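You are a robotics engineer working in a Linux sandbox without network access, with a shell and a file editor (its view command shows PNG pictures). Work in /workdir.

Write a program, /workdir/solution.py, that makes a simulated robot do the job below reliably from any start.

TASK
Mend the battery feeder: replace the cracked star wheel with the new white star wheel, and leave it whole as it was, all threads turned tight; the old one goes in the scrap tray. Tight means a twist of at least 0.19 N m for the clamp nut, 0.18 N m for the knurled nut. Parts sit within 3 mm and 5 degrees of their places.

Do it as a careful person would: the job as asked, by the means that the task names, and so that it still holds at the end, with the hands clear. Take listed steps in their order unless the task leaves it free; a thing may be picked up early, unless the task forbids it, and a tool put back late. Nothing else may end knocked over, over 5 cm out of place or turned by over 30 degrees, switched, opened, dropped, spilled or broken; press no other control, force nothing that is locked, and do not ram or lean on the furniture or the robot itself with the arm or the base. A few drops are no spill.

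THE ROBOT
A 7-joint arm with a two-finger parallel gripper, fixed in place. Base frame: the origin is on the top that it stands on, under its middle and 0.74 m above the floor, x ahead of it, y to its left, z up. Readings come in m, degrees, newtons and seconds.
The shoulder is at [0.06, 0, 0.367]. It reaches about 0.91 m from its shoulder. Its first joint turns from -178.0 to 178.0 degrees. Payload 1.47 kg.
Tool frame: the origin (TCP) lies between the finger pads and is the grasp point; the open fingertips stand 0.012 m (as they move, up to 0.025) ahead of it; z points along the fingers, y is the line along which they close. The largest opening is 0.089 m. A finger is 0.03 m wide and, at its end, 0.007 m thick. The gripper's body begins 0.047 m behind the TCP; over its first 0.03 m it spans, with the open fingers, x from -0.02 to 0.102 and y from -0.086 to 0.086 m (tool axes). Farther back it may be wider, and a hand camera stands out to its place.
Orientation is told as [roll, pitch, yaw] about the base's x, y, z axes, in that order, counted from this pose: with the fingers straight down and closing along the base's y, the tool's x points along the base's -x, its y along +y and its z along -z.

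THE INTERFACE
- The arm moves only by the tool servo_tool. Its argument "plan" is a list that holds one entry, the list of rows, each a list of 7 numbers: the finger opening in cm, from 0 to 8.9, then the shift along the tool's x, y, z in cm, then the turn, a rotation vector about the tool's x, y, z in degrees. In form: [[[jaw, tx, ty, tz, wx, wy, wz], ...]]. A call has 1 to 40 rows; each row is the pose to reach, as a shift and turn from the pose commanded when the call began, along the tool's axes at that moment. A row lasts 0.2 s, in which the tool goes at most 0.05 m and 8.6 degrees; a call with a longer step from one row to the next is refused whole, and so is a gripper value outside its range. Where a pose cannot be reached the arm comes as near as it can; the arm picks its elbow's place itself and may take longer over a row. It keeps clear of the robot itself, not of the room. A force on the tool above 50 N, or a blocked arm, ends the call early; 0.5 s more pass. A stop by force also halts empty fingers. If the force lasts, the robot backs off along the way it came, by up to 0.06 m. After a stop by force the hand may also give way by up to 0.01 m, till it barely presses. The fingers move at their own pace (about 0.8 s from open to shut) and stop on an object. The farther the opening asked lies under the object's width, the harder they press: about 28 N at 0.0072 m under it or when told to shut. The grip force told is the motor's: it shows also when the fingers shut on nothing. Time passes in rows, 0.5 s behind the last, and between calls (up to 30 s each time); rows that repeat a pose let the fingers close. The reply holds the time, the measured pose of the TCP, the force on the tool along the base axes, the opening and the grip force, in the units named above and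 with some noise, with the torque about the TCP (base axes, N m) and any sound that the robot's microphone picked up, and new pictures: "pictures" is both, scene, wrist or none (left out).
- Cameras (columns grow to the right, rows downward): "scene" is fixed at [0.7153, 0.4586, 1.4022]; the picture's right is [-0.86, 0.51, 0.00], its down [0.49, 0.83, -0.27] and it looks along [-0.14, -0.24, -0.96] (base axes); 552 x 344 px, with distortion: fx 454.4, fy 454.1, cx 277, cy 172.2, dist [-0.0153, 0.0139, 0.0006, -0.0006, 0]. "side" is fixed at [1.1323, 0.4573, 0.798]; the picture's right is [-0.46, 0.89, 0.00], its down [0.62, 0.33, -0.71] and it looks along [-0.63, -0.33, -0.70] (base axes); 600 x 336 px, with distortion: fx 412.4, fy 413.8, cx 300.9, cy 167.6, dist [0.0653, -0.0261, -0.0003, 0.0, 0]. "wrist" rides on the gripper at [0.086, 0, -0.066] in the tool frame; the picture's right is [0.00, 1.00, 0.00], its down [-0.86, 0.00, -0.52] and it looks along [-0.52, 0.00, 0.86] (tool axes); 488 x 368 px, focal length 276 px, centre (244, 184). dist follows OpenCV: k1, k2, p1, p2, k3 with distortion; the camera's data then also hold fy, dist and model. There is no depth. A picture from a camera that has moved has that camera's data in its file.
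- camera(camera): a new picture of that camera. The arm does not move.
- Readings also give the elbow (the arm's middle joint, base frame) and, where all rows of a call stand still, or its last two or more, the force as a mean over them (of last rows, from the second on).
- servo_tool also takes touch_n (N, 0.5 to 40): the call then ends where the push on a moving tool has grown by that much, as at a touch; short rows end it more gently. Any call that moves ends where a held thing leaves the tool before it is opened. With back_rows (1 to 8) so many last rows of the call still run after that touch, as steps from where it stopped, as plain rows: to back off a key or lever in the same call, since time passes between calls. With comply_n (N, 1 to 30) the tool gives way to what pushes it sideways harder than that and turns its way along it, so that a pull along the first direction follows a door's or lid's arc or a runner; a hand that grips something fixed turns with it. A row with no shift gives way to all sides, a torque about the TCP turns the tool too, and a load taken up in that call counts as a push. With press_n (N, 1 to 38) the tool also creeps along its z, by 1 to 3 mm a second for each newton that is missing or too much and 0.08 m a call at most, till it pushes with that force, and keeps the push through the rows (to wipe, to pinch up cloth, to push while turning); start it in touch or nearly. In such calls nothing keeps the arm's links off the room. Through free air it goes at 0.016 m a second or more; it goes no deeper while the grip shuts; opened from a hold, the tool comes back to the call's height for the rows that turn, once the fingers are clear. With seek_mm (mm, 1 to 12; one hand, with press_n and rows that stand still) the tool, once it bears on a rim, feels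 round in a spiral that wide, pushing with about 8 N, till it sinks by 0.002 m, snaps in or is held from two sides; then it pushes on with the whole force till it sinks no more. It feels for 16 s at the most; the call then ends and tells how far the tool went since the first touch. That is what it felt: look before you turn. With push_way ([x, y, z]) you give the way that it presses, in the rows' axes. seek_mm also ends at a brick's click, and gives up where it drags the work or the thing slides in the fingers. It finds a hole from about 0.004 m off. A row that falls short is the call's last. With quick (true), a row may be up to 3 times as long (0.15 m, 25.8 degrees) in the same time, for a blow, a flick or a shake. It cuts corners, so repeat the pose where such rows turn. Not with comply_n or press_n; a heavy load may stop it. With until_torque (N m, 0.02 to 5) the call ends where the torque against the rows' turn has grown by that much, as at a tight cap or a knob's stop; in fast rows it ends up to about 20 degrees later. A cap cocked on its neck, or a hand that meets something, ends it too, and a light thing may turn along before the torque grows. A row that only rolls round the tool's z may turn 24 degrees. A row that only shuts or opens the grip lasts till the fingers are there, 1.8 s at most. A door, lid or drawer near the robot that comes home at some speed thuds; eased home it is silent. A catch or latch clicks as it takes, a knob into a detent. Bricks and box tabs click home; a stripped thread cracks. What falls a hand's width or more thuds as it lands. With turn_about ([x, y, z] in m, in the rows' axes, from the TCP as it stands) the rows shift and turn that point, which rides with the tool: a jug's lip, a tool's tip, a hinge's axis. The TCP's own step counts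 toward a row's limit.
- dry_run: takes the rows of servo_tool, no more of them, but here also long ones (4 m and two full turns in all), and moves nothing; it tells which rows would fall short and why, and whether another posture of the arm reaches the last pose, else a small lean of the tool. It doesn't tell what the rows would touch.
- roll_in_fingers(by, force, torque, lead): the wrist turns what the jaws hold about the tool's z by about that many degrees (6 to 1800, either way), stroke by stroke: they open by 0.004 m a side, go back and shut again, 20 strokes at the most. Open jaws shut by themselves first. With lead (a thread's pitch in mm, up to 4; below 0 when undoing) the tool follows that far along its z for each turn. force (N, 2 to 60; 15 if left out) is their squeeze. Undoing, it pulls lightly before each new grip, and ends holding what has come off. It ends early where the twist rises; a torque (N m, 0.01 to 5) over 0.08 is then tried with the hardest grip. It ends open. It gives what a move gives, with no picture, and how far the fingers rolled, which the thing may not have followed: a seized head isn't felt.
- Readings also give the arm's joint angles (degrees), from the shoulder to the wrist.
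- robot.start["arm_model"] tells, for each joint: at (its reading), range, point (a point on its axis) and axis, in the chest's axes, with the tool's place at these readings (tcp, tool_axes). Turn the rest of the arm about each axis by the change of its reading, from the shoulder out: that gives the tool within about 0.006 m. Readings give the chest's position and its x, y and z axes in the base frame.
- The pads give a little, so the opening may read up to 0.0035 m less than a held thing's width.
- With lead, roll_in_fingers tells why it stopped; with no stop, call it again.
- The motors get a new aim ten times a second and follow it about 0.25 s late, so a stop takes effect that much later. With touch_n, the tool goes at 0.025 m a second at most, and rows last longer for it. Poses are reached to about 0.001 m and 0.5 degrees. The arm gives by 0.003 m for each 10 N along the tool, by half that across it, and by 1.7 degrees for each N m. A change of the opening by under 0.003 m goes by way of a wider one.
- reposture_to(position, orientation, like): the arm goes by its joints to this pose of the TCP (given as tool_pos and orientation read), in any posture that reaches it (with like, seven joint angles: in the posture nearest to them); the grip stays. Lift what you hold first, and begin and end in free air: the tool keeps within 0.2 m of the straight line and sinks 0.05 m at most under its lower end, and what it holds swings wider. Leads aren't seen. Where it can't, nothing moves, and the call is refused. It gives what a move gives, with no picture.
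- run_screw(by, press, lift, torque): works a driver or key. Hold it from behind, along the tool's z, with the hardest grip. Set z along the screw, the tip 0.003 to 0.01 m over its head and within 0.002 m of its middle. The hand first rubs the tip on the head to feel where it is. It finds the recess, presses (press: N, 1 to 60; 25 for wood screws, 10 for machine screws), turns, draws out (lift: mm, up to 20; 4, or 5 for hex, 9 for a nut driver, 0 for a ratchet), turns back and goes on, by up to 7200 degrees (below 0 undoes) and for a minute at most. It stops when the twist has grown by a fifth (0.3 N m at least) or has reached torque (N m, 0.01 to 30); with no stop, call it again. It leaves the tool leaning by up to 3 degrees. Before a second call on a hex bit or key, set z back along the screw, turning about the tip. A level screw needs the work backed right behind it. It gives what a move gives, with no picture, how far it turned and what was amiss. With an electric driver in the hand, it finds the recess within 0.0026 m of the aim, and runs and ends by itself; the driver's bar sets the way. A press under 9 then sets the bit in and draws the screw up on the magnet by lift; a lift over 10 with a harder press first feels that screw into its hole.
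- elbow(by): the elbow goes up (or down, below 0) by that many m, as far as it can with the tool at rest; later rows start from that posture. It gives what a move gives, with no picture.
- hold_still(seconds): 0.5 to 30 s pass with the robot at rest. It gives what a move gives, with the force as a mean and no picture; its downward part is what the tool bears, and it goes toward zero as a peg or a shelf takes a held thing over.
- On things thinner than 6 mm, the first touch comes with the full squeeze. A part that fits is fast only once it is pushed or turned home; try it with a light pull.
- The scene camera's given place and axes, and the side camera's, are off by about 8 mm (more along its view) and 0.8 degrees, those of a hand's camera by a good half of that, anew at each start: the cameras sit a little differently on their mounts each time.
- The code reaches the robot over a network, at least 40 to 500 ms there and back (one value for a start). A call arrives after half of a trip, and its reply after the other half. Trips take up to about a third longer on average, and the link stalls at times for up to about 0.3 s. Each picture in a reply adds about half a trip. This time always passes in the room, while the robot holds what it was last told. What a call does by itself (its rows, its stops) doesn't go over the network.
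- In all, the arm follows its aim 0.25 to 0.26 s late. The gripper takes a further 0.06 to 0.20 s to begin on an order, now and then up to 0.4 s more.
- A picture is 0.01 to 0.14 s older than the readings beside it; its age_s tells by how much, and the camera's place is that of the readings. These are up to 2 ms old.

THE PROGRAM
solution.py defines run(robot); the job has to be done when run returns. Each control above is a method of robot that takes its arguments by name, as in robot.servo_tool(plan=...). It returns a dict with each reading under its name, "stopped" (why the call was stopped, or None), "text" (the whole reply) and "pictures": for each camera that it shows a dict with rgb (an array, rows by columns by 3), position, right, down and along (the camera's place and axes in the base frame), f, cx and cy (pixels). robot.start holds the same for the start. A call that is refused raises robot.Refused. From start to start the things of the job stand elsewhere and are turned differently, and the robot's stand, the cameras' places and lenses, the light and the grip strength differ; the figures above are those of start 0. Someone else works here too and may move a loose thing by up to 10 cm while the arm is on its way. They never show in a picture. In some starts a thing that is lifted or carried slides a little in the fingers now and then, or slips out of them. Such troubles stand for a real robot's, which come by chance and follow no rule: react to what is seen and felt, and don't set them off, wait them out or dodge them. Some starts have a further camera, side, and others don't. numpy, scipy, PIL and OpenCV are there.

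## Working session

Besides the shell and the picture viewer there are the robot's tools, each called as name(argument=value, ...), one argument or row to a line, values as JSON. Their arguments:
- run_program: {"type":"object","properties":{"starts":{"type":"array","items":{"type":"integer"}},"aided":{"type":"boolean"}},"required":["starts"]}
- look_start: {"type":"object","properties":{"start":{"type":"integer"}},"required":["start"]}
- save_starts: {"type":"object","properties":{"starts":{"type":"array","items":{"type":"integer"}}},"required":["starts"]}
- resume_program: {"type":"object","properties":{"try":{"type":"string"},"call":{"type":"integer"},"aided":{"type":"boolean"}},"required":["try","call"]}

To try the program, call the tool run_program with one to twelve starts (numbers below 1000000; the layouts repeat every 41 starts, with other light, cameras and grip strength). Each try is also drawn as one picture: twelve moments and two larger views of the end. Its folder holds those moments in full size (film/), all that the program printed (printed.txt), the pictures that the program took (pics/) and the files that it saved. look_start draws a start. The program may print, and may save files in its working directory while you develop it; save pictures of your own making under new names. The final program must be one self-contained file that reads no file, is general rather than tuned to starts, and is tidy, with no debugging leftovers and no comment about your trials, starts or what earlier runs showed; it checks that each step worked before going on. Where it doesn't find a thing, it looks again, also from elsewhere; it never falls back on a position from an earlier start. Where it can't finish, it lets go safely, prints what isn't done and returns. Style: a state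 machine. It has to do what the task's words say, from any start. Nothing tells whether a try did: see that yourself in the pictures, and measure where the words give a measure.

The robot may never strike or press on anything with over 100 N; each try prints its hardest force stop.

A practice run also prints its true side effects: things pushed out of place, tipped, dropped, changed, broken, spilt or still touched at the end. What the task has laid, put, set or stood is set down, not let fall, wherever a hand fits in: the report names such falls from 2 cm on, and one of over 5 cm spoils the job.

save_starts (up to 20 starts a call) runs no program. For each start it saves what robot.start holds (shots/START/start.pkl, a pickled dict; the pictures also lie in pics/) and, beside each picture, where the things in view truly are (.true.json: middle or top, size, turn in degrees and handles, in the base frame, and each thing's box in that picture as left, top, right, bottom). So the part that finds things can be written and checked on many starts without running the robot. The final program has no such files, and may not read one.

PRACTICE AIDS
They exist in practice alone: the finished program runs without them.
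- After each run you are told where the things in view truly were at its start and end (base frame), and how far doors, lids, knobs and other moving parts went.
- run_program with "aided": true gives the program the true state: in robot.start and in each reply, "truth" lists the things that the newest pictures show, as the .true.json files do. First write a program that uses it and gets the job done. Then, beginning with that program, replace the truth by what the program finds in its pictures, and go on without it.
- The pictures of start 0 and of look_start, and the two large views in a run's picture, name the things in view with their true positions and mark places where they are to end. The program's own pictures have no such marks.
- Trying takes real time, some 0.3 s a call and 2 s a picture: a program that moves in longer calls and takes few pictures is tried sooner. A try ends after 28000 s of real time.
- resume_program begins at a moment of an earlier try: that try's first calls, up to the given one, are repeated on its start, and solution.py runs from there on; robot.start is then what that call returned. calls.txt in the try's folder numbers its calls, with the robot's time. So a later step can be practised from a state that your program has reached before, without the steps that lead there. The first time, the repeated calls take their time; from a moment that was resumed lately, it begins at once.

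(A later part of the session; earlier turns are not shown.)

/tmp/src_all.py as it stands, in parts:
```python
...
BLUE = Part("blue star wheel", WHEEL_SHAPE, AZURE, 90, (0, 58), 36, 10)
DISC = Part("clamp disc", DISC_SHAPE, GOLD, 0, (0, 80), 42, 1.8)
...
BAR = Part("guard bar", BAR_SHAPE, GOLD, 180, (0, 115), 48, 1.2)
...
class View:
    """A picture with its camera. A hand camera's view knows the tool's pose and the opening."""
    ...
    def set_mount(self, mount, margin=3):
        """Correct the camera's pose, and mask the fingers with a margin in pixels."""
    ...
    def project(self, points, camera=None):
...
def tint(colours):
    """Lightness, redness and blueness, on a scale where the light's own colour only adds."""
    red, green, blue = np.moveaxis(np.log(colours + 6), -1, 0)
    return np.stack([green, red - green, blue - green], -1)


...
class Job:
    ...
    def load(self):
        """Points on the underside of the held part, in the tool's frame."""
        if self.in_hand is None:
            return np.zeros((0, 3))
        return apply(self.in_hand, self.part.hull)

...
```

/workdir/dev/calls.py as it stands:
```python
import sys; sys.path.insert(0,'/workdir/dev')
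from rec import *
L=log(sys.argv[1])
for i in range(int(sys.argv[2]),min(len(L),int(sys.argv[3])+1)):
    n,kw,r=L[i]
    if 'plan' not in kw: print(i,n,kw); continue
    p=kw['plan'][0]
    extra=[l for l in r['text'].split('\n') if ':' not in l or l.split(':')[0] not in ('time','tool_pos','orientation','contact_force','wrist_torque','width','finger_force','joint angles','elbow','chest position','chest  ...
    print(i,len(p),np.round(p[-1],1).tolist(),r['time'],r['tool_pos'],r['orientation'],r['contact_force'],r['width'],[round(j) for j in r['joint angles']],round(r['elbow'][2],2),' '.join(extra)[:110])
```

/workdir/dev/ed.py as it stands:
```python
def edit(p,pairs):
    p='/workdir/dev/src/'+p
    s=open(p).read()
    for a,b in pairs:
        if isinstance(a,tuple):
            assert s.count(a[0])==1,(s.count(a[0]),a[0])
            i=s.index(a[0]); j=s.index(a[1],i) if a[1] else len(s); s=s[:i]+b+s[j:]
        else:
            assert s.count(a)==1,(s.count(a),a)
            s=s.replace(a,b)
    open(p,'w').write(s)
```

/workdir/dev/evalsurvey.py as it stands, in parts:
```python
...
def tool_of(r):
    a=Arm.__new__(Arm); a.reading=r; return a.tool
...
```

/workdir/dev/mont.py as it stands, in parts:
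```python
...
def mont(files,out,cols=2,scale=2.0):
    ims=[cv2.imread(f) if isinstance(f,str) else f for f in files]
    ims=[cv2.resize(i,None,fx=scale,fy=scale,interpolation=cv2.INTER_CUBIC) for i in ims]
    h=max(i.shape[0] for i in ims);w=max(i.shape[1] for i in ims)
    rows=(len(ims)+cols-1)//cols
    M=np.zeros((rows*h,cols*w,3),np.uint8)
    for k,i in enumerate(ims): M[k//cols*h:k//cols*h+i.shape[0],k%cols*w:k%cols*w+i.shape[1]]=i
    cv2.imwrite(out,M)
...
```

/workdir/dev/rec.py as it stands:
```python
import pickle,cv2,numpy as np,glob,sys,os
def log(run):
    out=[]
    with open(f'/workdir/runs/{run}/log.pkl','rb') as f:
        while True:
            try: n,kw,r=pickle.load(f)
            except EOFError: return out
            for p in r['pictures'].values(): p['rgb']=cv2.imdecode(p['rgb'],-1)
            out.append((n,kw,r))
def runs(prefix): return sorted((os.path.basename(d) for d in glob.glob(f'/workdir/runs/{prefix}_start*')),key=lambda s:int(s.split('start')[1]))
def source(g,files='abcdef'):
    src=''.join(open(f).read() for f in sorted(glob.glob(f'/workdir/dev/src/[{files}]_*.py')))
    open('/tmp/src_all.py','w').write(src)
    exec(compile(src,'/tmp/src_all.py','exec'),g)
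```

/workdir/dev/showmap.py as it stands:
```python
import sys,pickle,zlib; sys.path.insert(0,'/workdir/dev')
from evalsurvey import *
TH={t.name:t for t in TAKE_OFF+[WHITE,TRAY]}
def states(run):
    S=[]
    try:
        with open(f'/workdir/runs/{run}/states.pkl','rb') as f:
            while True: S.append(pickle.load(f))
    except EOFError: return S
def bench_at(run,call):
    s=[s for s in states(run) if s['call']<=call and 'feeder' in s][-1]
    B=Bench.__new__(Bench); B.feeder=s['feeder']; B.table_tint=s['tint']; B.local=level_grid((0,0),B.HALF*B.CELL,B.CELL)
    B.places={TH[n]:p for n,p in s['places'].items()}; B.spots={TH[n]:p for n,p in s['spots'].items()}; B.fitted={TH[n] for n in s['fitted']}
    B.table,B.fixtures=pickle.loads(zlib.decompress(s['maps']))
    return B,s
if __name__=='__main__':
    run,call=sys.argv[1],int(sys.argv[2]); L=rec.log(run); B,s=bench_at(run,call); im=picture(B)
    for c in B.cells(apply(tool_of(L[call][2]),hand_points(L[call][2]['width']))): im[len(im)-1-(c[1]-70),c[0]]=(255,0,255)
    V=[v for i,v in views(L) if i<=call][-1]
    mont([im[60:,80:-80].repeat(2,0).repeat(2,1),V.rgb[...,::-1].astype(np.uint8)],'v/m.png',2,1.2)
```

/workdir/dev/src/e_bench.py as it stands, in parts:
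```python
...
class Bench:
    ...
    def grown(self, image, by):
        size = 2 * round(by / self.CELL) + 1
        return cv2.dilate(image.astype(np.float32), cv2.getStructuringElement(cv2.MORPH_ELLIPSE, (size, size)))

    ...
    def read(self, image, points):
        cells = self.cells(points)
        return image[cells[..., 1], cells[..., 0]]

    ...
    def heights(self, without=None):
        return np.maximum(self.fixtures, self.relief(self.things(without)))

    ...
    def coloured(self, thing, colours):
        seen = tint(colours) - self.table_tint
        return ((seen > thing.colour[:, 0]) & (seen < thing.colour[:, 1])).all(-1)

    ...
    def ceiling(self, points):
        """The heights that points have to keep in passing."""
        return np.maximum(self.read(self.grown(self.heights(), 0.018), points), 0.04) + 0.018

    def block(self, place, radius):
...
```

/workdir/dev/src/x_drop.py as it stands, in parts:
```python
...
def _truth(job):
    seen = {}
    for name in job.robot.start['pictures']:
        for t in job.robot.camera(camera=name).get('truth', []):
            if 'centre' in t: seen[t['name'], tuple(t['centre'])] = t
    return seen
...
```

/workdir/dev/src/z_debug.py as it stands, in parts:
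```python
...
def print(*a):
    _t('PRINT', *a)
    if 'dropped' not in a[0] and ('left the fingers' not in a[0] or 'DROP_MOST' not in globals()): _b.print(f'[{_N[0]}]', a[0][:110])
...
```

View /workdir/v/m.png

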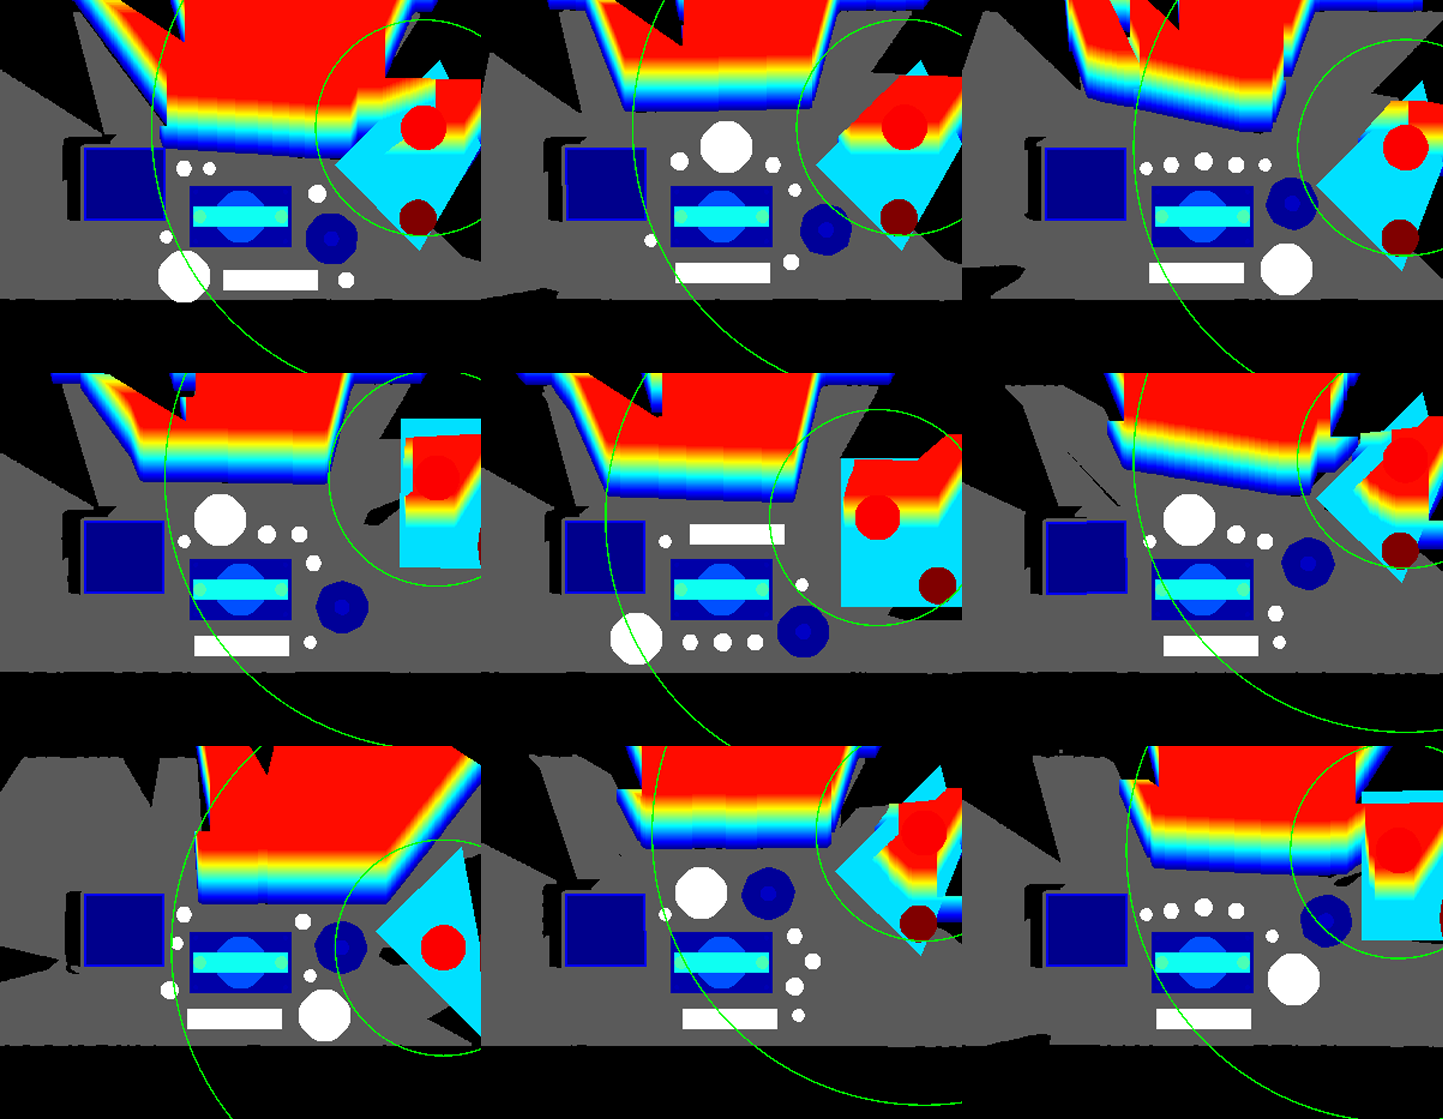

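run_program(
  starts=[23,30,31,33,34,37,39,43],
  aided=true,
)

```text
start 23: the program ran to its end; ended at 476 s after 242 calls; force stops 0; side effects: feeder nut0 on the floor; picture: runs/021_start23/film.png
truly, at the start (base frame, m): star wheel middle [0.026, 0.36, 0.011], turned -90.0 degrees; star wheel middle [0.226, 0.481, 0.069], turned -135.0 degrees; clamp disc middle [0.226, 0.481, 0.085], turned -135.0 degrees; guard bar middle [0.226, 0.481, 0.12], turned -135.0 degrees; clamp nut middle [0.226, 0.481, 0.102], turned -135.0 degrees; knurled nut middle [0.298, 0.553, 0.134], turned -135.0 degrees; knurled nut middle [0.154, 0.409, 0.134], turned -135.0 degrees; cracked star wheel middle [0.226, 0.481, 0.031], turned -135.0 degrees; scrap tray top [0.488, 0.63, 0.004], turned -135.0 degrees
truly, at the end (base frame, m): star wheel middle [0.026, 0.36, 0.011], turned -90.0 degrees; star wheel middle [0.226, 0.481, 0.069], turned -135.0 degrees; clamp disc middle [0.168, 0.375, 0.019], turned -138.0 degrees; guard bar middle [0.107, 0.558, 0.005], turned -138.0 degrees; clamp nut middle [0.422, 0.468, 0.018], turned -145.0 degrees; knurled nut middle [0.163, 1.255, -0.728], turned -25.0 degrees; knurled nut middle [0.147, 0.457, 0.024], turned -25.0 degrees; cracked star wheel middle [0.226, 0.481, 0.031], turned -135.0 degrees; scrap tray top [0.488, 0.63, 0.004], turned -135.0 degrees; leaflet middle [0.37, 0.271, 0.133], turned -139.0 degrees
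[227] Trouble: there is no room to put the blue star wheel down.
[229] Trouble: there is no room to put the blue star wheel down.
[231] Trouble: there is no room to put the blue star wheel down.
[233] Trouble: there is no room to put the blue star wheel down.
[235] Trouble: there is no room to put the blue star wheel down.
[237] Trouble: there is no room to put the blue star wheel down.
[242] Not done: the cracked star wheel is not in the scrap tray; the white star wheel is not in place; the clamp dis

start 30: the program ran to its end; ended at 660 s after 326 calls; force stops 0; side effects: none; picture: runs/021_start30/film.png
truly, at the start (base frame, m): star wheel middle [0.309, 0.021, 0.011], turned -27.0 degrees; star wheel middle [0.516, -0.12, 0.069], turned 135.0 degrees; clamp disc middle [0.516, -0.12, 0.085], turned 135.0 degrees; guard bar middle [0.516, -0.12, 0.12], turned 135.0 degrees; knurled nut middle [0.588, -0.192, 0.134], turned 135.0 degrees; knurled nut middle [0.444, -0.048, 0.134], turned 135.0 degrees; cracked star wheel middle [0.516, -0.12, 0.031], turned 135.0 degrees; scrap tray top [0.665, -0.382, 0.004], turned 135.0 degrees; leaflet middle [0.27, -0.373, 0.133], turned 132.0 degrees
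truly, at the end (base frame, m): star wheel middle [0.309, 0.021, 0.011], turned -26.0 degrees; spacer ring middle [0.674, -0.119, 0.008], turned 130.0 degrees; star wheel middle [0.423, -0.216, 0.019], turned 132.0 degrees; clamp disc middle [0.48, -0.27, 0.005], turned 168.0 degrees; guard bar middle [0.422, 0.085, 0.005], turned 163.0 degrees; clamp nut middle [0.29, -0.064, 0.011], turned 81.0 degrees; knurled nut middle [0.564, -0.006, 0.013], turned -37.0 degrees; knurled nut middle [0.67, -0.045, 0.013], turned -54.0 degrees; cracked star wheel middle [0.446, -0.136, 0.025], turned -24.0 degrees; scrap tray top [0.665, -0.382, 0.004], turned 135.0 degrees; leaflet middle [0.27, -0.373, 0.133], turned 132.0 degrees; scrap tray middle [0.665, -0.382, 0.018], turned 135.0 degrees

start 31: the program ran to its end; ended at 762 s after 333 calls; force stops 0; side effects: feeder nut1 on the floor; feeder worn was dropped, not set down; picture: runs/021_start31/film.png
truly, at the start (base frame, m): star wheel middle [0.082, 0.356, 0.011], turned -124.0 degrees; star wheel middle [0.261, 0.516, 0.069], turned -135.0 degrees; clamp disc middle [0.261, 0.516, 0.085], turned -135.0 degrees; guard bar middle [0.261, 0.516, 0.12], turned -135.0 degrees; clamp nut middle [0.261, 0.516, 0.102], turned -135.0 degrees; knurled nut middle [0.334, 0.588, 0.134], turned -135.0 degrees; knurled nut middle [0.189, 0.444, 0.134], turned -135.0 degrees; cracked star wheel middle [0.261, 0.516, 0.031], turned -135.0 degrees; scrap tray top [0.523, 0.665, 0.004], turned -135.0 degrees
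truly, at the end (base frame, m): star wheel middle [0.082, 0.356, 0.011], turned -124.0 degrees; spacer ring middle [0.112, 0.511, 0.018], turned -140.0 degrees; star wheel middle [0.337, 0.417, 0.023], turned -140.0 degrees; clamp disc middle [0.402, 0.397, 0.011], turned -160.0 degrees; guard bar middle [0.172, 0.614, 0.005], turned -136.0 degrees; clamp nut middle [0.273, 0.387, 0.011], turned 148.0 degrees; knurled nut middle [0.42, 0.536, 0.01], turned 71.0 degrees; cracked star wheel middle [0.409, 0.658, 0.046], turned -80.0 degrees; scrap tray top [0.523, 0.665, 0.004], turned -135.0 degrees; scrap tray middle [0.523, 0.665, 0.018], turned -135.0 degrees; leaflet middle [0.475, 0.235, 0.133], turned -130.0 degrees
[245] Trouble: the arm was stopped: stopped in row 5: the force on the tool changed by as much as was asked; the com

start 33: the program ran to its end; ended at 629 s after 321 calls; force stops 0; side effects: none; picture: runs/021_start33/film.png
truly, at the start (base frame, m): star wheel middle [0.249, 0.27, 0.011], turned -52.0 degrees; star wheel middle [0.261, 0.516, 0.069], turned -135.0 degrees; clamp disc middle [0.261, 0.516, 0.085], turned -135.0 degrees; guard bar middle [0.261, 0.516, 0.12], turned -135.0 degrees; knurled nut middle [0.334, 0.588, 0.134], turned -135.0 degrees; knurled nut middle [0.189, 0.444, 0.134], turned -135.0 degrees; cracked star wheel middle [0.261, 0.516, 0.031], turned -135.0 degrees; scrap tray top [0.523, 0.665, 0.004], turned -135.0 degrees
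truly, at the end (base frame, m): star wheel middle [0.25, 0.269, 0.011], turned -52.0 degrees; spacer ring middle [0.225, 0.459, 0.031], turned -146.0 degrees; star wheel middle [0.359, 0.421, 0.018], turned -149.0 degrees; clamp disc middle [0.353, 0.508, 0.019], turned -24.0 degrees; guard bar middle [0.154, 0.601, 0.005], turned -132.0 degrees; clamp nut middle [0.078, 0.44, 0.018], turned -86.0 degrees; knurled nut middle [0.416, 0.547, 0.012], turned 140.0 degrees; knurled nut middle [0.25, 0.27, 0.032], turned 83.0 degrees; cracked star wheel middle [0.262, 0.516, 0.031], turned -135.0 degrees; scrap tray top [0.523, 0.665, 0.004], turned -135.0 degrees; scrap tray middle [0.523, 0.665, 0.018], turned -135.0 degrees; leaflet middle [0.48, 0.202, 0.133], turned -137.0 degrees

start 34: the program ran to its end; ended at 151 s after 74 calls; force stops 0; side effects: none; picture: runs/021_start34/film.png
truly, at the start (base frame, m): star wheel middle [0.124, 0.335, 0.011], turned 39.0 degrees; star wheel middle [0.261, 0.516, 0.069], turned -135.0 degrees; clamp disc middle [0.261, 0.516, 0.085], turned -135.0 degrees; guard bar middle [0.261, 0.516, 0.12], turned -135.0 degrees; knurled nut middle [0.334, 0.588, 0.134], turned -135.0 degrees; knurled nut middle [0.189, 0.444, 0.134], turned -135.0 degrees; cracked star wheel middle [0.261, 0.516, 0.031], turned -135.0 degrees; scrap tray top [0.523, 0.665, 0.004], turned -135.0 degrees; leaflet middle [0.431, 0.216, 0.133], turned -146.0 degrees
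truly, at the end (base frame, m): star wheel middle [0.124, 0.335, 0.011], turned 39.0 degrees; star wheel middle [0.261, 0.516, 0.069], turned -135.0 degrees; clamp disc middle [0.261, 0.516, 0.085], turned -135.0 degrees; guard bar middle [0.261, 0.516, 0.12], turned -135.0 degrees; knurled nut middle [0.334, 0.588, 0.134], turned -135.0 degrees; knurled nut middle [0.07, 0.417, 0.013], turned 142.0 degrees; cracked star wheel middle [0.261, 0.516, 0.031], turned -135.0 degrees; scrap tray top [0.523, 0.665, 0.004], turned -135.0 degrees
[57] Trouble: the arm falls short.
[60] Trouble: the arm falls short.
[63] Trouble: the arm falls short.
[66] Trouble: the arm falls short.
[69] Trouble: the arm falls short.
[74] Not done: the cracked star wheel is not in the scrap tray; the white star wheel is not in place; the right knu

start 37: the program ran to its end; ended at 685 s after 325 calls; force stops 0; side effects: feeder worn on the floor; feeder guard on the floor; picture: runs/021_start37/film.png
truly, at the start (base frame, m): star wheel middle [0.147, 0.283, 0.011], turned -161.0 degrees; star wheel middle [0.45, 0.28, 0.069], turned 180.0 degrees; clamp disc middle [0.45, 0.28, 0.085], turned 180.0 degrees; guard bar middle [0.45, 0.28, 0.12], turned 180.0 degrees; knurled nut middle [0.552, 0.28, 0.134], turned 180.0 degrees; knurled nut middle [0.348, 0.28, 0.134], turned 180.0 degrees; cracked star wheel middle [0.45, 0.28, 0.031], turned 180.0 degrees; scrap tray top [0.74, 0.2, 0.004], turned 180.0 degrees; leaflet middle [0.545, -0.081, 0.133], turned -173.0 degrees
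truly, at the end (base frame, m): star wheel middle [0.147, 0.283, 0.011], turned -161.0 degrees; spacer ring middle [0.434, 0.14, 0.008], turned 170.0 degrees; star wheel middle [0.26, 0.4, 0.011], turned -155.0 degrees; clamp disc middle [0.512, 0.217, 0.019], turned -83.0 degrees; guard bar middle [-0.106, 0.573, -0.735], turned 171.0 degrees; clamp nut middle [0.39, 0.124, 0.014], turned 176.0 degrees; knurled nut middle [0.592, 0.306, 0.01], turned 31.0 degrees; knurled nut middle [0.369, 0.326, 0.024], turned 159.0 degrees; scrap tray top [0.74, 0.2, 0.004], turned 180.0 degrees; scrap tray middle [0.74, 0.2, 0.018], turned 180.0 degrees; leaflet middle [0.545, -0.081, 0.133], turned -173.0 degrees
[244] Trouble: the arm was stopped: stopped in row 5: the force on the tool changed by as much as was asked; the com

start 39: the program ran to its end; ended at 622 s after 327 calls; force stops 0; side effects: feeder worn was dropped, not set down; picture: runs/021_start39/film.png
truly, at the start (base frame, m): star wheel middle [0.639, -0.562, 0.011], turned -11.0 degrees; star wheel middle [0.332, -0.445, 0.069], turned -45.0 degrees; clamp disc middle [0.332, -0.445, 0.085], turned -45.0 degrees; guard bar middle [0.332, -0.445, 0.12], turned -45.0 degrees; knurled nut middle [0.26, -0.373, 0.134], turned -45.0 degrees; knurled nut middle [0.404, -0.518, 0.134], turned -45.0 degrees; cracked star wheel middle [0.332, -0.445, 0.031], turned -45.0 degrees; scrap tray top [0.184, -0.184, 0.004], turned -45.0 degrees
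truly, at the end (base frame, m):

start 43: the program ran to its end; ended at 585 s after 312 calls; force stops 0; side effects: feeder worn was dropped, not set down; picture: runs/021_start43/film.png
truly, at the start (base frame, m): star wheel middle [0.242, 0.177, 0.011], turned -168.0 degrees; star wheel middle [0.55, 0.28, 0.069], turned 180.0 degrees; clamp disc middle [0.55, 0.28, 0.085], turned 180.0 degrees; guard bar middle [0.55, 0.28, 0.12], turned 180.0 degrees; knurled nut middle [0.652, 0.28, 0.134], turned 180.0 degrees; knurled nut middle [0.448, 0.28, 0.134], turned 180.0 degrees; cracked star wheel middle [0.55, 0.28, 0.031], turned 180.0 degrees; scrap tray top [0.84, 0.2, 0.004], turned 180.0 degrees; leaflet middle [0.437, -0.038, 0.133], turned 177.0 degrees
truly, at the end (base frame, m):
```

```bash
cd /workdir && grep -h DROPPED runs/021_start37/trace.txt; tail -22 runs/021_start34/trace.txt; python3 dev/calls.py 021_start34 46 60; grep -n -B3 -A6 "Trouble: the arm was" runs/021_start37/trace.txt | cut -c1-200; tail -12 runs/021_start37/trace.txt
```

```text
[52 134s] DROPPED right knurled nut at [137.0, 19.7, 182.4] y13.2 l179.3
[105 260s] DROPPED left knurled nut at [-174.1, -46.8, 180.2] y-3.3 l178.9
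[137 317s] DROPPED guard bar at [-2.8, -58.3, 180.5] y179.9 l172.4
[183 432s] DROPPED clamp nut at [67.6, 83.6, 149.2] y-89.4 l177.7
[215 489s] DROPPED clamp disc at [-51.8, 51.1, 139.8] y128.8 l179.9
[249 548s] DROPPED blue star wheel at [208.7, -141.7, 194.4] y-158.3 l179.6
[281 606s] DROPPED spacer at [-21.6, 150.4, 141.9] y-99.0 l179.8
[314 668s] DROPPED cracked star wheel at [-105.4, 7.1, 190.3] y-94.9 l179.4
[20 46s]   feeder_in [-0.0, 0.1, 0.0] y0.0 l0.0 sup 0.88
[36 90s]   resists_pull True
[40 100s]   resists_pull True
[44 109s]   resists_pull True
[47 118s]   resists_pull False
[48 120s] PUT_DOWN right knurled nut table
[52 127s]   sound: ['heard: thud']
[53 130s] DROPPED right knurled nut at [246.9, -77.5, 180.7] y-35.5 l177.7
[53 130s] PRINT dropped right knurled nut
[53 130s] PRINT Trouble: the right knurled nut has left the fingers.
[53 130s] RECOVER right knurled nut table
[57 138s] PRINT Trouble: the arm falls short.
[57 138s] RECOVER right knurled nut table
[60 140s] PRINT Trouble: the arm falls short.
[60 140s] RECOVER right knurled nut table
[63 143s] PRINT Trouble: the arm falls short.
[63 143s] RECOVER right knurled nut table
[66 145s] PRINT Trouble: the arm falls short.
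[66 145s] RECOVER right knurled nut table
[69 148s] PRINT Trouble: the arm falls short.
[72 148s] GIVE_UP right knurled nut table
[74 151s] PRINT Not done: the cracked star wheel is not in the scrap tray; the white star wheel is not in place; the right knurled nut is not in place.
46 14 [0.0, 0.0, 0.0, -0.1, 0.0, 0.0, -300.0] 117.1 [0.1893, 0.4443, 0.1595] [-0.1, 0.1, 63.6] [2.2, 0.7, -0.1] 0.0267 [25, 22, 50, 129, -27, 40, -150] 0.62 
47 4 [0.0, 0.0, 0.0, -0.4, 0.0, 0.0, 0.0] 118.5 [0.1893, 0.4444, 0.1634] [-0.2, -0.1, 63.5] [-0.1, -0.1, -0.2] 0.0267 [24, 21, 50, 129, -26, 40, -151] 0.63 
48 4 [0.0, -0.0, -0.0, -1.2, -0.0, 0.0, 0.0] 120.0 [0.1891, 0.4442, 0.1754] [-0.2, -0.1, 63.5] [-0.3, 0.5, 0.5] 0.0267 [23, 20, 52, 128, -24, 42, -152] 0.63 
49 elbow {'by': 0.2}
50 2 [0.0, -0.0, -0.0, -0.9, -0.0, 0.0, 0.0] 122.2 [0.1891, 0.4446, 0.1849] [-0.2, -0.1, 63.5] [-0.7, 0.1, -0.5] 0.0267 [33, 15, 41, 129, -15, 41, -159] 0.64 
51 reposture_to {'position': [0.07614521144202828, 0.41095388671779914, 0.17998406507338935], 'orientation': [-1.5211398641236005, -1.6737638084455304, 9.40011551970485], 'like': [75.41075366848337, 4.104469833286098, 12.994321556469718, 139.0892162903641, -4.622723241648174, 38.17617407451546, -97.32930534557764]}
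52 9 [4.2, 4.6, -0.7, -0.2, 0.0, 0.0, 0.0] 126.8 [0.0322, 0.3961, 0.1807] [-1.5, -1.7, 9.6] [0.0, -0.4, 0.5] 0.0425 [78, 2, 16, 142, -4, 38, -92] 0.66 heard: thud
53 10 [0.0, 0.0, 0.0, 0.0, 0.0, 0.0, 0.0] 130.0 [0.0323, 0.3961, 0.1807] [-1.5, -1.7, 9.6] [-0.4, -0.4, 0.0] 0.0001 [78, 2, 16, 142, -4, 38, -92] 0.66 
54 1 [4.2, 0.0, 0.0, 0.0, 0.0, 0.0, 0.0] 131.4 [0.0323, 0.3961, 0.1806] [-1.5, -1.7, 9.3] [0.1, -0.1, -0.1] 0.0421 [78, 2, 16, 142, -4, 38, -92] 0.66 
55 7 [4.2, -0.1, -0.1, -5.0, 0.0, 0.0, 0.0] 133.5 [0.0311, 0.3966, 0.2299] [-1.5, -1.7, 9.3] [-0.6, -0.1, -0.3] 0.0421 [78, -5, 17, 139, -1, 47, -94] 0.66 
56 13 [4.2, -1.4, -1.2, -45.6, 0.0, 0.0, 0.0] 136.9 [0.0308, 0.3963, 0.679] [-1.3, -1.7, 9.3] [-0.5, -0.3, 0.3] 0.0421 [89, 23, 22, 19, -16, 140, -92] 0.62 out of reach, approached as far as the arm can: row 12 (row 12: the arm is stretched; short by 0.008 m and 0.0
57 2 [4.2, -0.1, 0.0, -0.7, 0.2, -0.0, 0.0] 137.7 [0.0308, 0.3962, 0.6786] [-1.4, -1.7, 9.3] [0.1, -0.1, -0.2] 0.0421 [89, 23, 22, 19, -16, 140, -92] 0.62 out of reach, approached as far as the arm can: row 1 (row 1: the arm is stretched; short by 0.006 m and 0.0 d
58 1 [4.2, 0.0, 0.0, 0.0, 0.0, 0.0, 0.0] 138.5 [0.0302, 0.3959, 0.6789] [-1.5, -1.7, 9.3] [0.6, -0.2, 0.5] 0.0421 [88, 21, 23, 22, -15, 140, -91] 0.62 
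59 7 [4.2, -0.1, -0.1, -5.0, 0.0, 0.0, 0.0] 139.4 [0.0302, 0.396, 0.6788] [-1.5, -1.7, 9.3] [0.3, -0.2, 0.6] 0.0421 [88, 21, 23, 22, -15, 140, -91] 0.62 out of reach, approached as far as the arm can: row 1 (row 1: the arm is stretched; short by 0.008 m and 0.0 d
60 7 [4.2, -0.1, -0.1, -5.0, 0.0, 0.0, 0.0] 140.2 [0.0305, 0.395, 0.6789] [-1.5, -1.7, 9.3] [0.1, 1.1, 0.3] 0.0421 [89, 22, 23, 19, -16, 141, -92] 0.62 out of reach, approached as far as the arm can: row 1 (row 1: the arm is stretched; short by 0.008 m and 0.0 d
57-[215 489s] RECOVER clamp disc table
58-[234 519s] PICK_UP blue star wheel table
59-[237 525s]   seated blue star wheel [-0.2, 0.1, 1.2] y-0.5 l0.0 sup 0.69
60:[244 536s] PRINT Trouble: the arm was stopped: stopped in row 5: the force on the tool changed by as much as was asked; the commanded pose now lies on the row's line, as far along as the tool got.
61-[244 536s] RECOVER blue star wheel table
62-[245 539s] PUT_DOWN blue star wheel table
63-[248 545s]   sound: ['heard: thud, thud, thud, thud']
64-[249 548s] DROPPED blue star wheel at [208.7, -141.7, 194.4] y-158.3 l179.6
65-[249 548s] PRINT dropped blue star wheel
66-[249 548s] PRINT Trouble: the blue star wheel has left the fingers.
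[281 606s] PRINT dropped spacer
[281 606s] PRINT Trouble: the spacer has left the fingers.
[281 606s] RECOVER spacer table
[300 638s]   spot scrap tray [740.5, 199.7, 0.0] y-0.1 l0.0 sup 0.72
[300 638s] PICK_UP cracked star wheel tray
[303 646s]   seated cracked star wheel [-0.1, -0.1, 0.6] y-0.1 l0.0 sup 0.76
[310 659s] PUT_DOWN cracked star wheel tray
[313 664s]   sound: ['heard: thud']
[314 668s] DROPPED cracked star wheel at [-105.4, 7.1, 190.3] y-94.9 l179.4
[314 668s] PRINT dropped cracked star wheel
[314 668s] PRINT Trouble: the cracked star wheel has left the fingers.
[314 668s] RECOVER cracked star wheel tray
```

View /workdir/runs/021_start37/film.png

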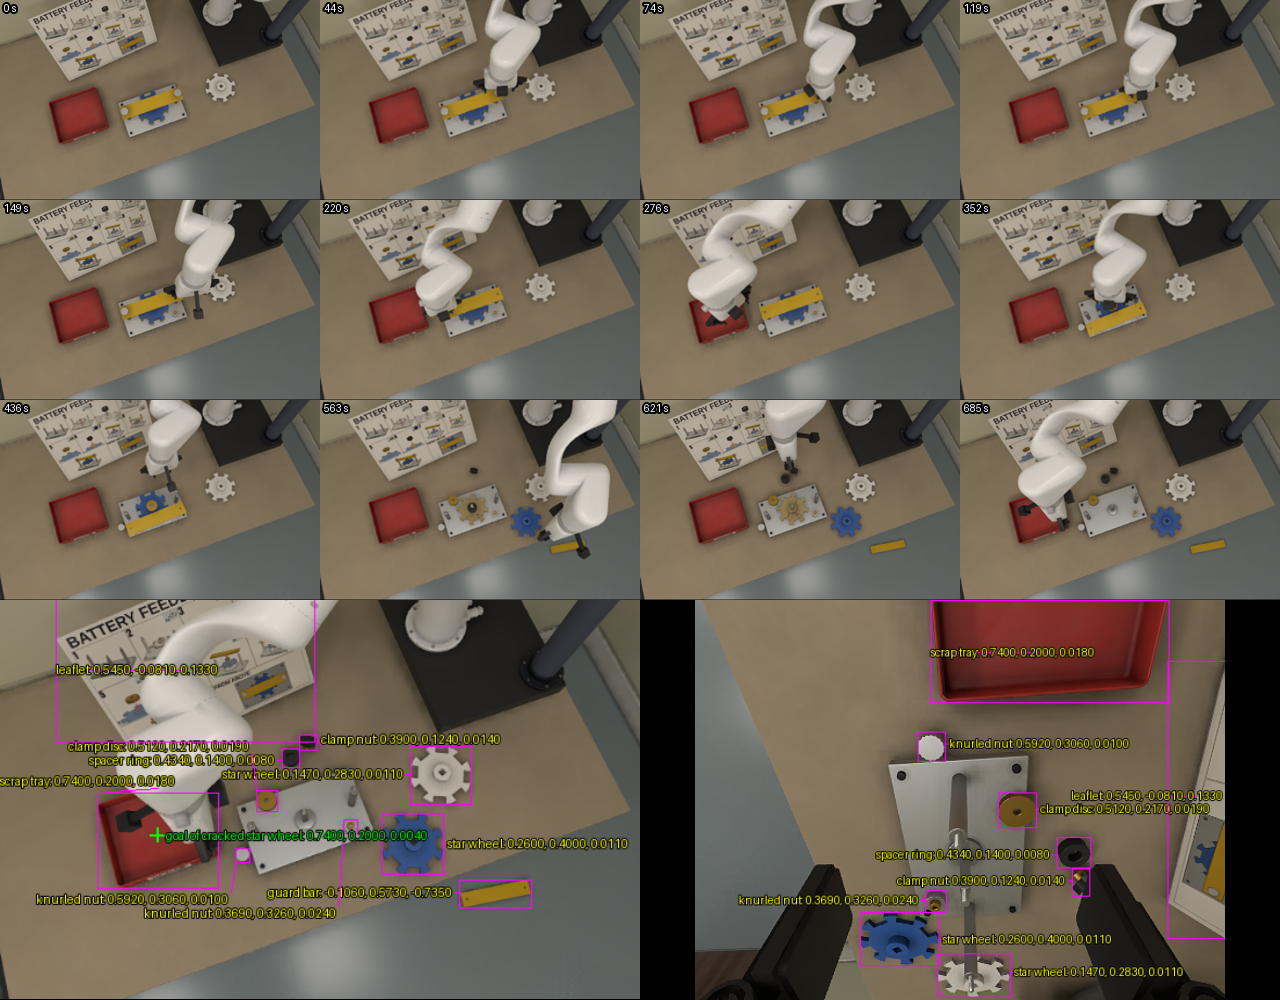

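```bash
cd /workdir && python3 - <<'E'
import sys; sys.path.insert(0,'dev')
from ed import edit
edit('e_bench.py',[
('''        """The heights that points have to keep in passing."""
        return np.maximum(self.read(self.grown(self.heights(), 0.018), points), 0.04) + 0.018
''','''        """The heights that points have to keep in passing; the arm itself goes round its stand's pole."""
        return np.clip(self.read(self.grown(self.heights(), 0.018), points), 0.04, self.LEAFLET_TOP) + 0.018
''')])
E
cat > dev/straydata.py <<'E'
import sys,pickle,glob,os; sys.path.insert(0,'/workdir/dev')
from showmap import *
def samples(prefixes=('021',)):
    out=[]
    for pre in prefixes:
      for run in rec.runs(pre):
        f=f'/workdir/runs/{run}/samples.pkl'
        if not os.path.exists(f): continue
        L=rec.log(run); fh=open(f,'rb')
        while True:
            try: s=pickle.load(fh)
            except EOFError: break
            B,st=bench_at(run,s['far'][0]); part=TH[s['part']]; B.places.pop(part,None)
            def view(i):
                r=L[i][2]; v=View(r['pictures']['wrist'],tool_of(r),r['width']); v.set_mount(st['mount']); return v
            s.update(run=run,bench=B,part=part,farv=[view(i) for i in s['far']],closev=[view(i) for i in s['close']])
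            out.append(s)
    return out
def crop(v,c,half,size=150,im=None):
    p=v.project(np.array(c,float)); h=half*v.focal[0]/np.linalg.norm(v.eye-c)
    k=size/(2*h); M=np.array([[k,0,size/2-k*p[0]],[0,k,size/2-k*p[1]]])
    return cv2.warpAffine((v.rgb[...,::-1] if im is None else im).astype(np.uint8),M,(size,size),flags=cv2.INTER_CUBIC)
if __name__=='__main__':
    S=samples(); ims=[]
    for s in S:
        if s['part'].radius>0.03: continue
        for v in s['closev'][:3:2]:
            ims.append(crop(v,s['truth']['centre'],0.036,120)); cv2.putText(ims[-1],f"{s['truth']['tilt']}",(2,12),0,.45,(0,255,0))
            m=v.rgb[...,::-1].copy(); m[s['bench'].coloured(s['part'],v.smooth)]=(0,255,0); m[s['bench'].coloured(DISC,v.smooth)]=(255,0,255)
            ims.append(crop(v,s['truth']['centre'],0.036,120,m))
    print(len(S),len(ims)); mont(ims,'v/m.png',12,1.0)
E
python3 dev/straydata.py
```

```text
46 124
```

View /workdir/v/m.png

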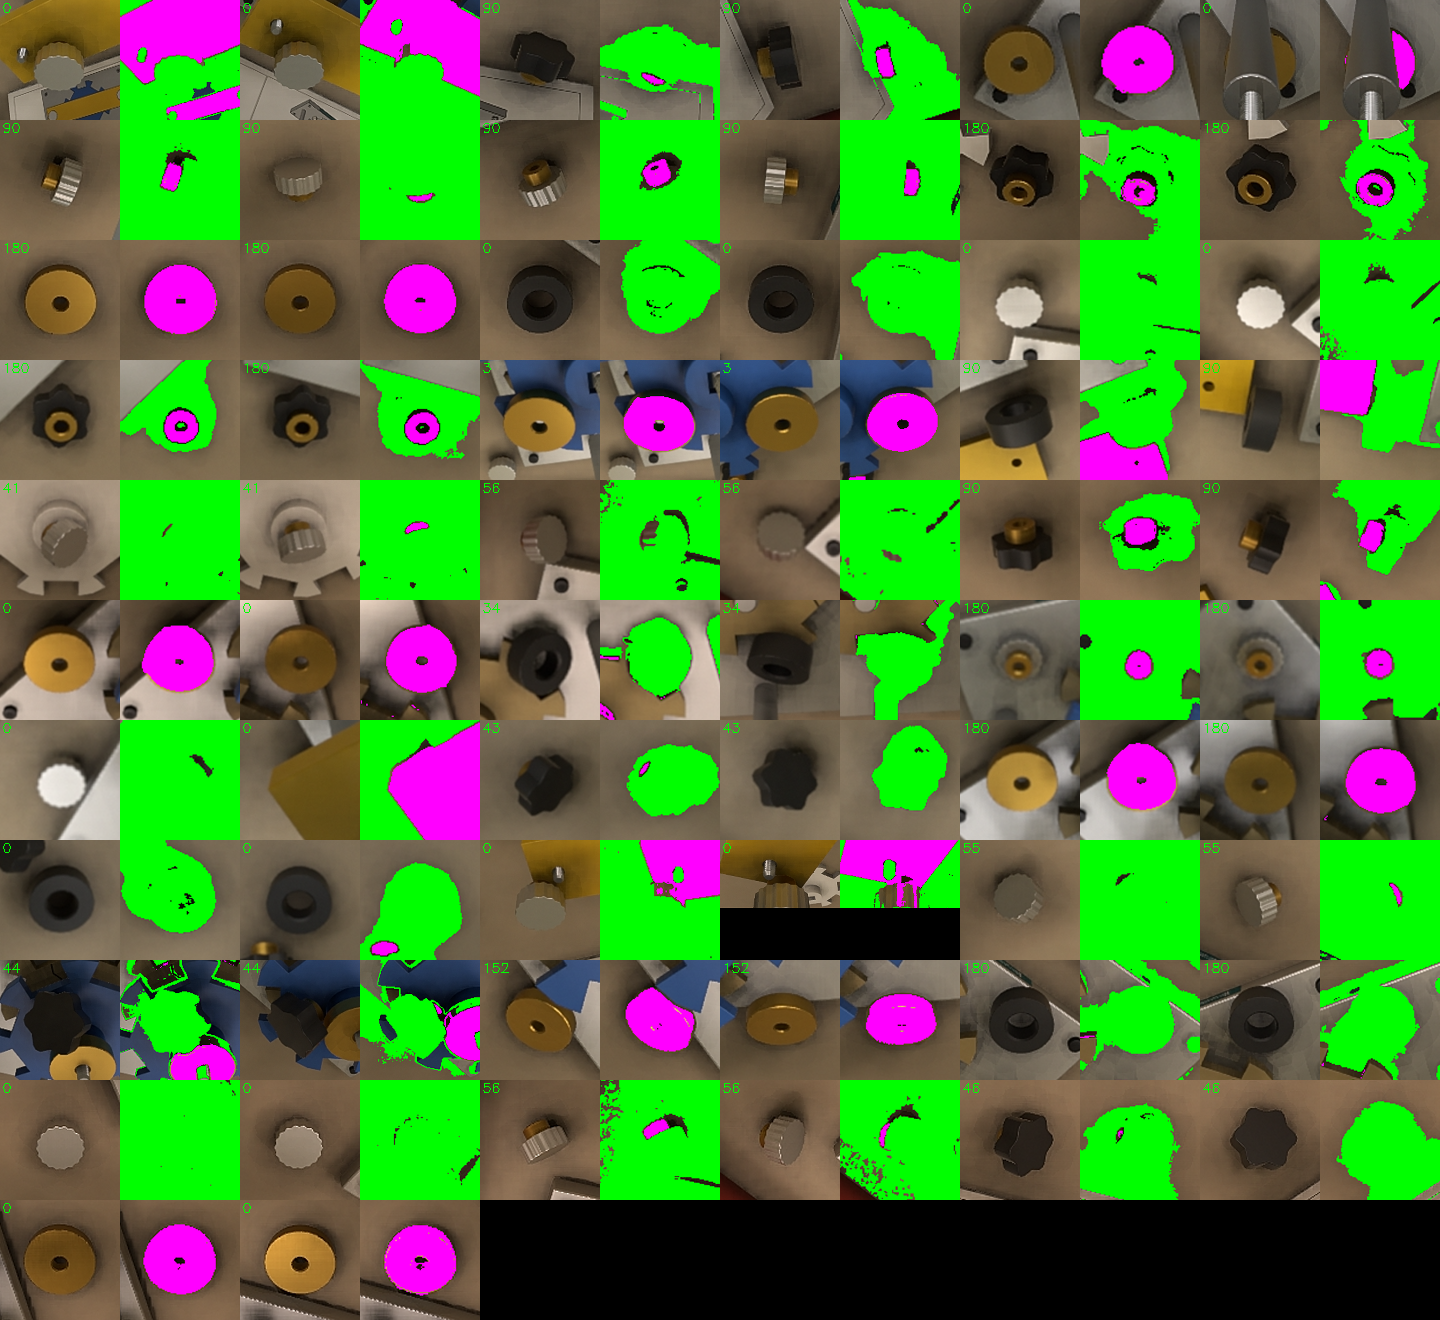

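```bash
cd /workdir && cat > /tmp/m.py <<'E'
import sys; sys.path.insert(0,'/workdir/dev')
from straydata import *
S=samples(); ims=[]
for s in S:
    if s['part'] in (DISC,BAR,BLUE) or s['truth']['centre'][2]>0.125: continue
    for v in (s['closev'][0],s['farv'][0]):
        h=max(0.036,1.6*s['part'].radius)
        ims.append(crop(v,s['truth']['centre'],h,120)); cv2.putText(ims[-1],f"{s['truth']['tilt']}",(2,12),0,.45,(0,255,0))
        t=tint(cv2.GaussianBlur(v.rgb,(0,0),1.0))-s['bench'].table_tint
        g=t[...,2]-t[...,1]
        m=np.dstack([np.clip(g*700,0,255),np.clip(-g*500,0,255),np.clip((-t[...,0]-0.4)*400,0,255)])
        ims.append(crop(v,s['truth']['centre'],h,120,m))
mont(ims,'v/m.png',12,1.0)
E
python3 /tmp/m.py
```

```text
(no output)
```

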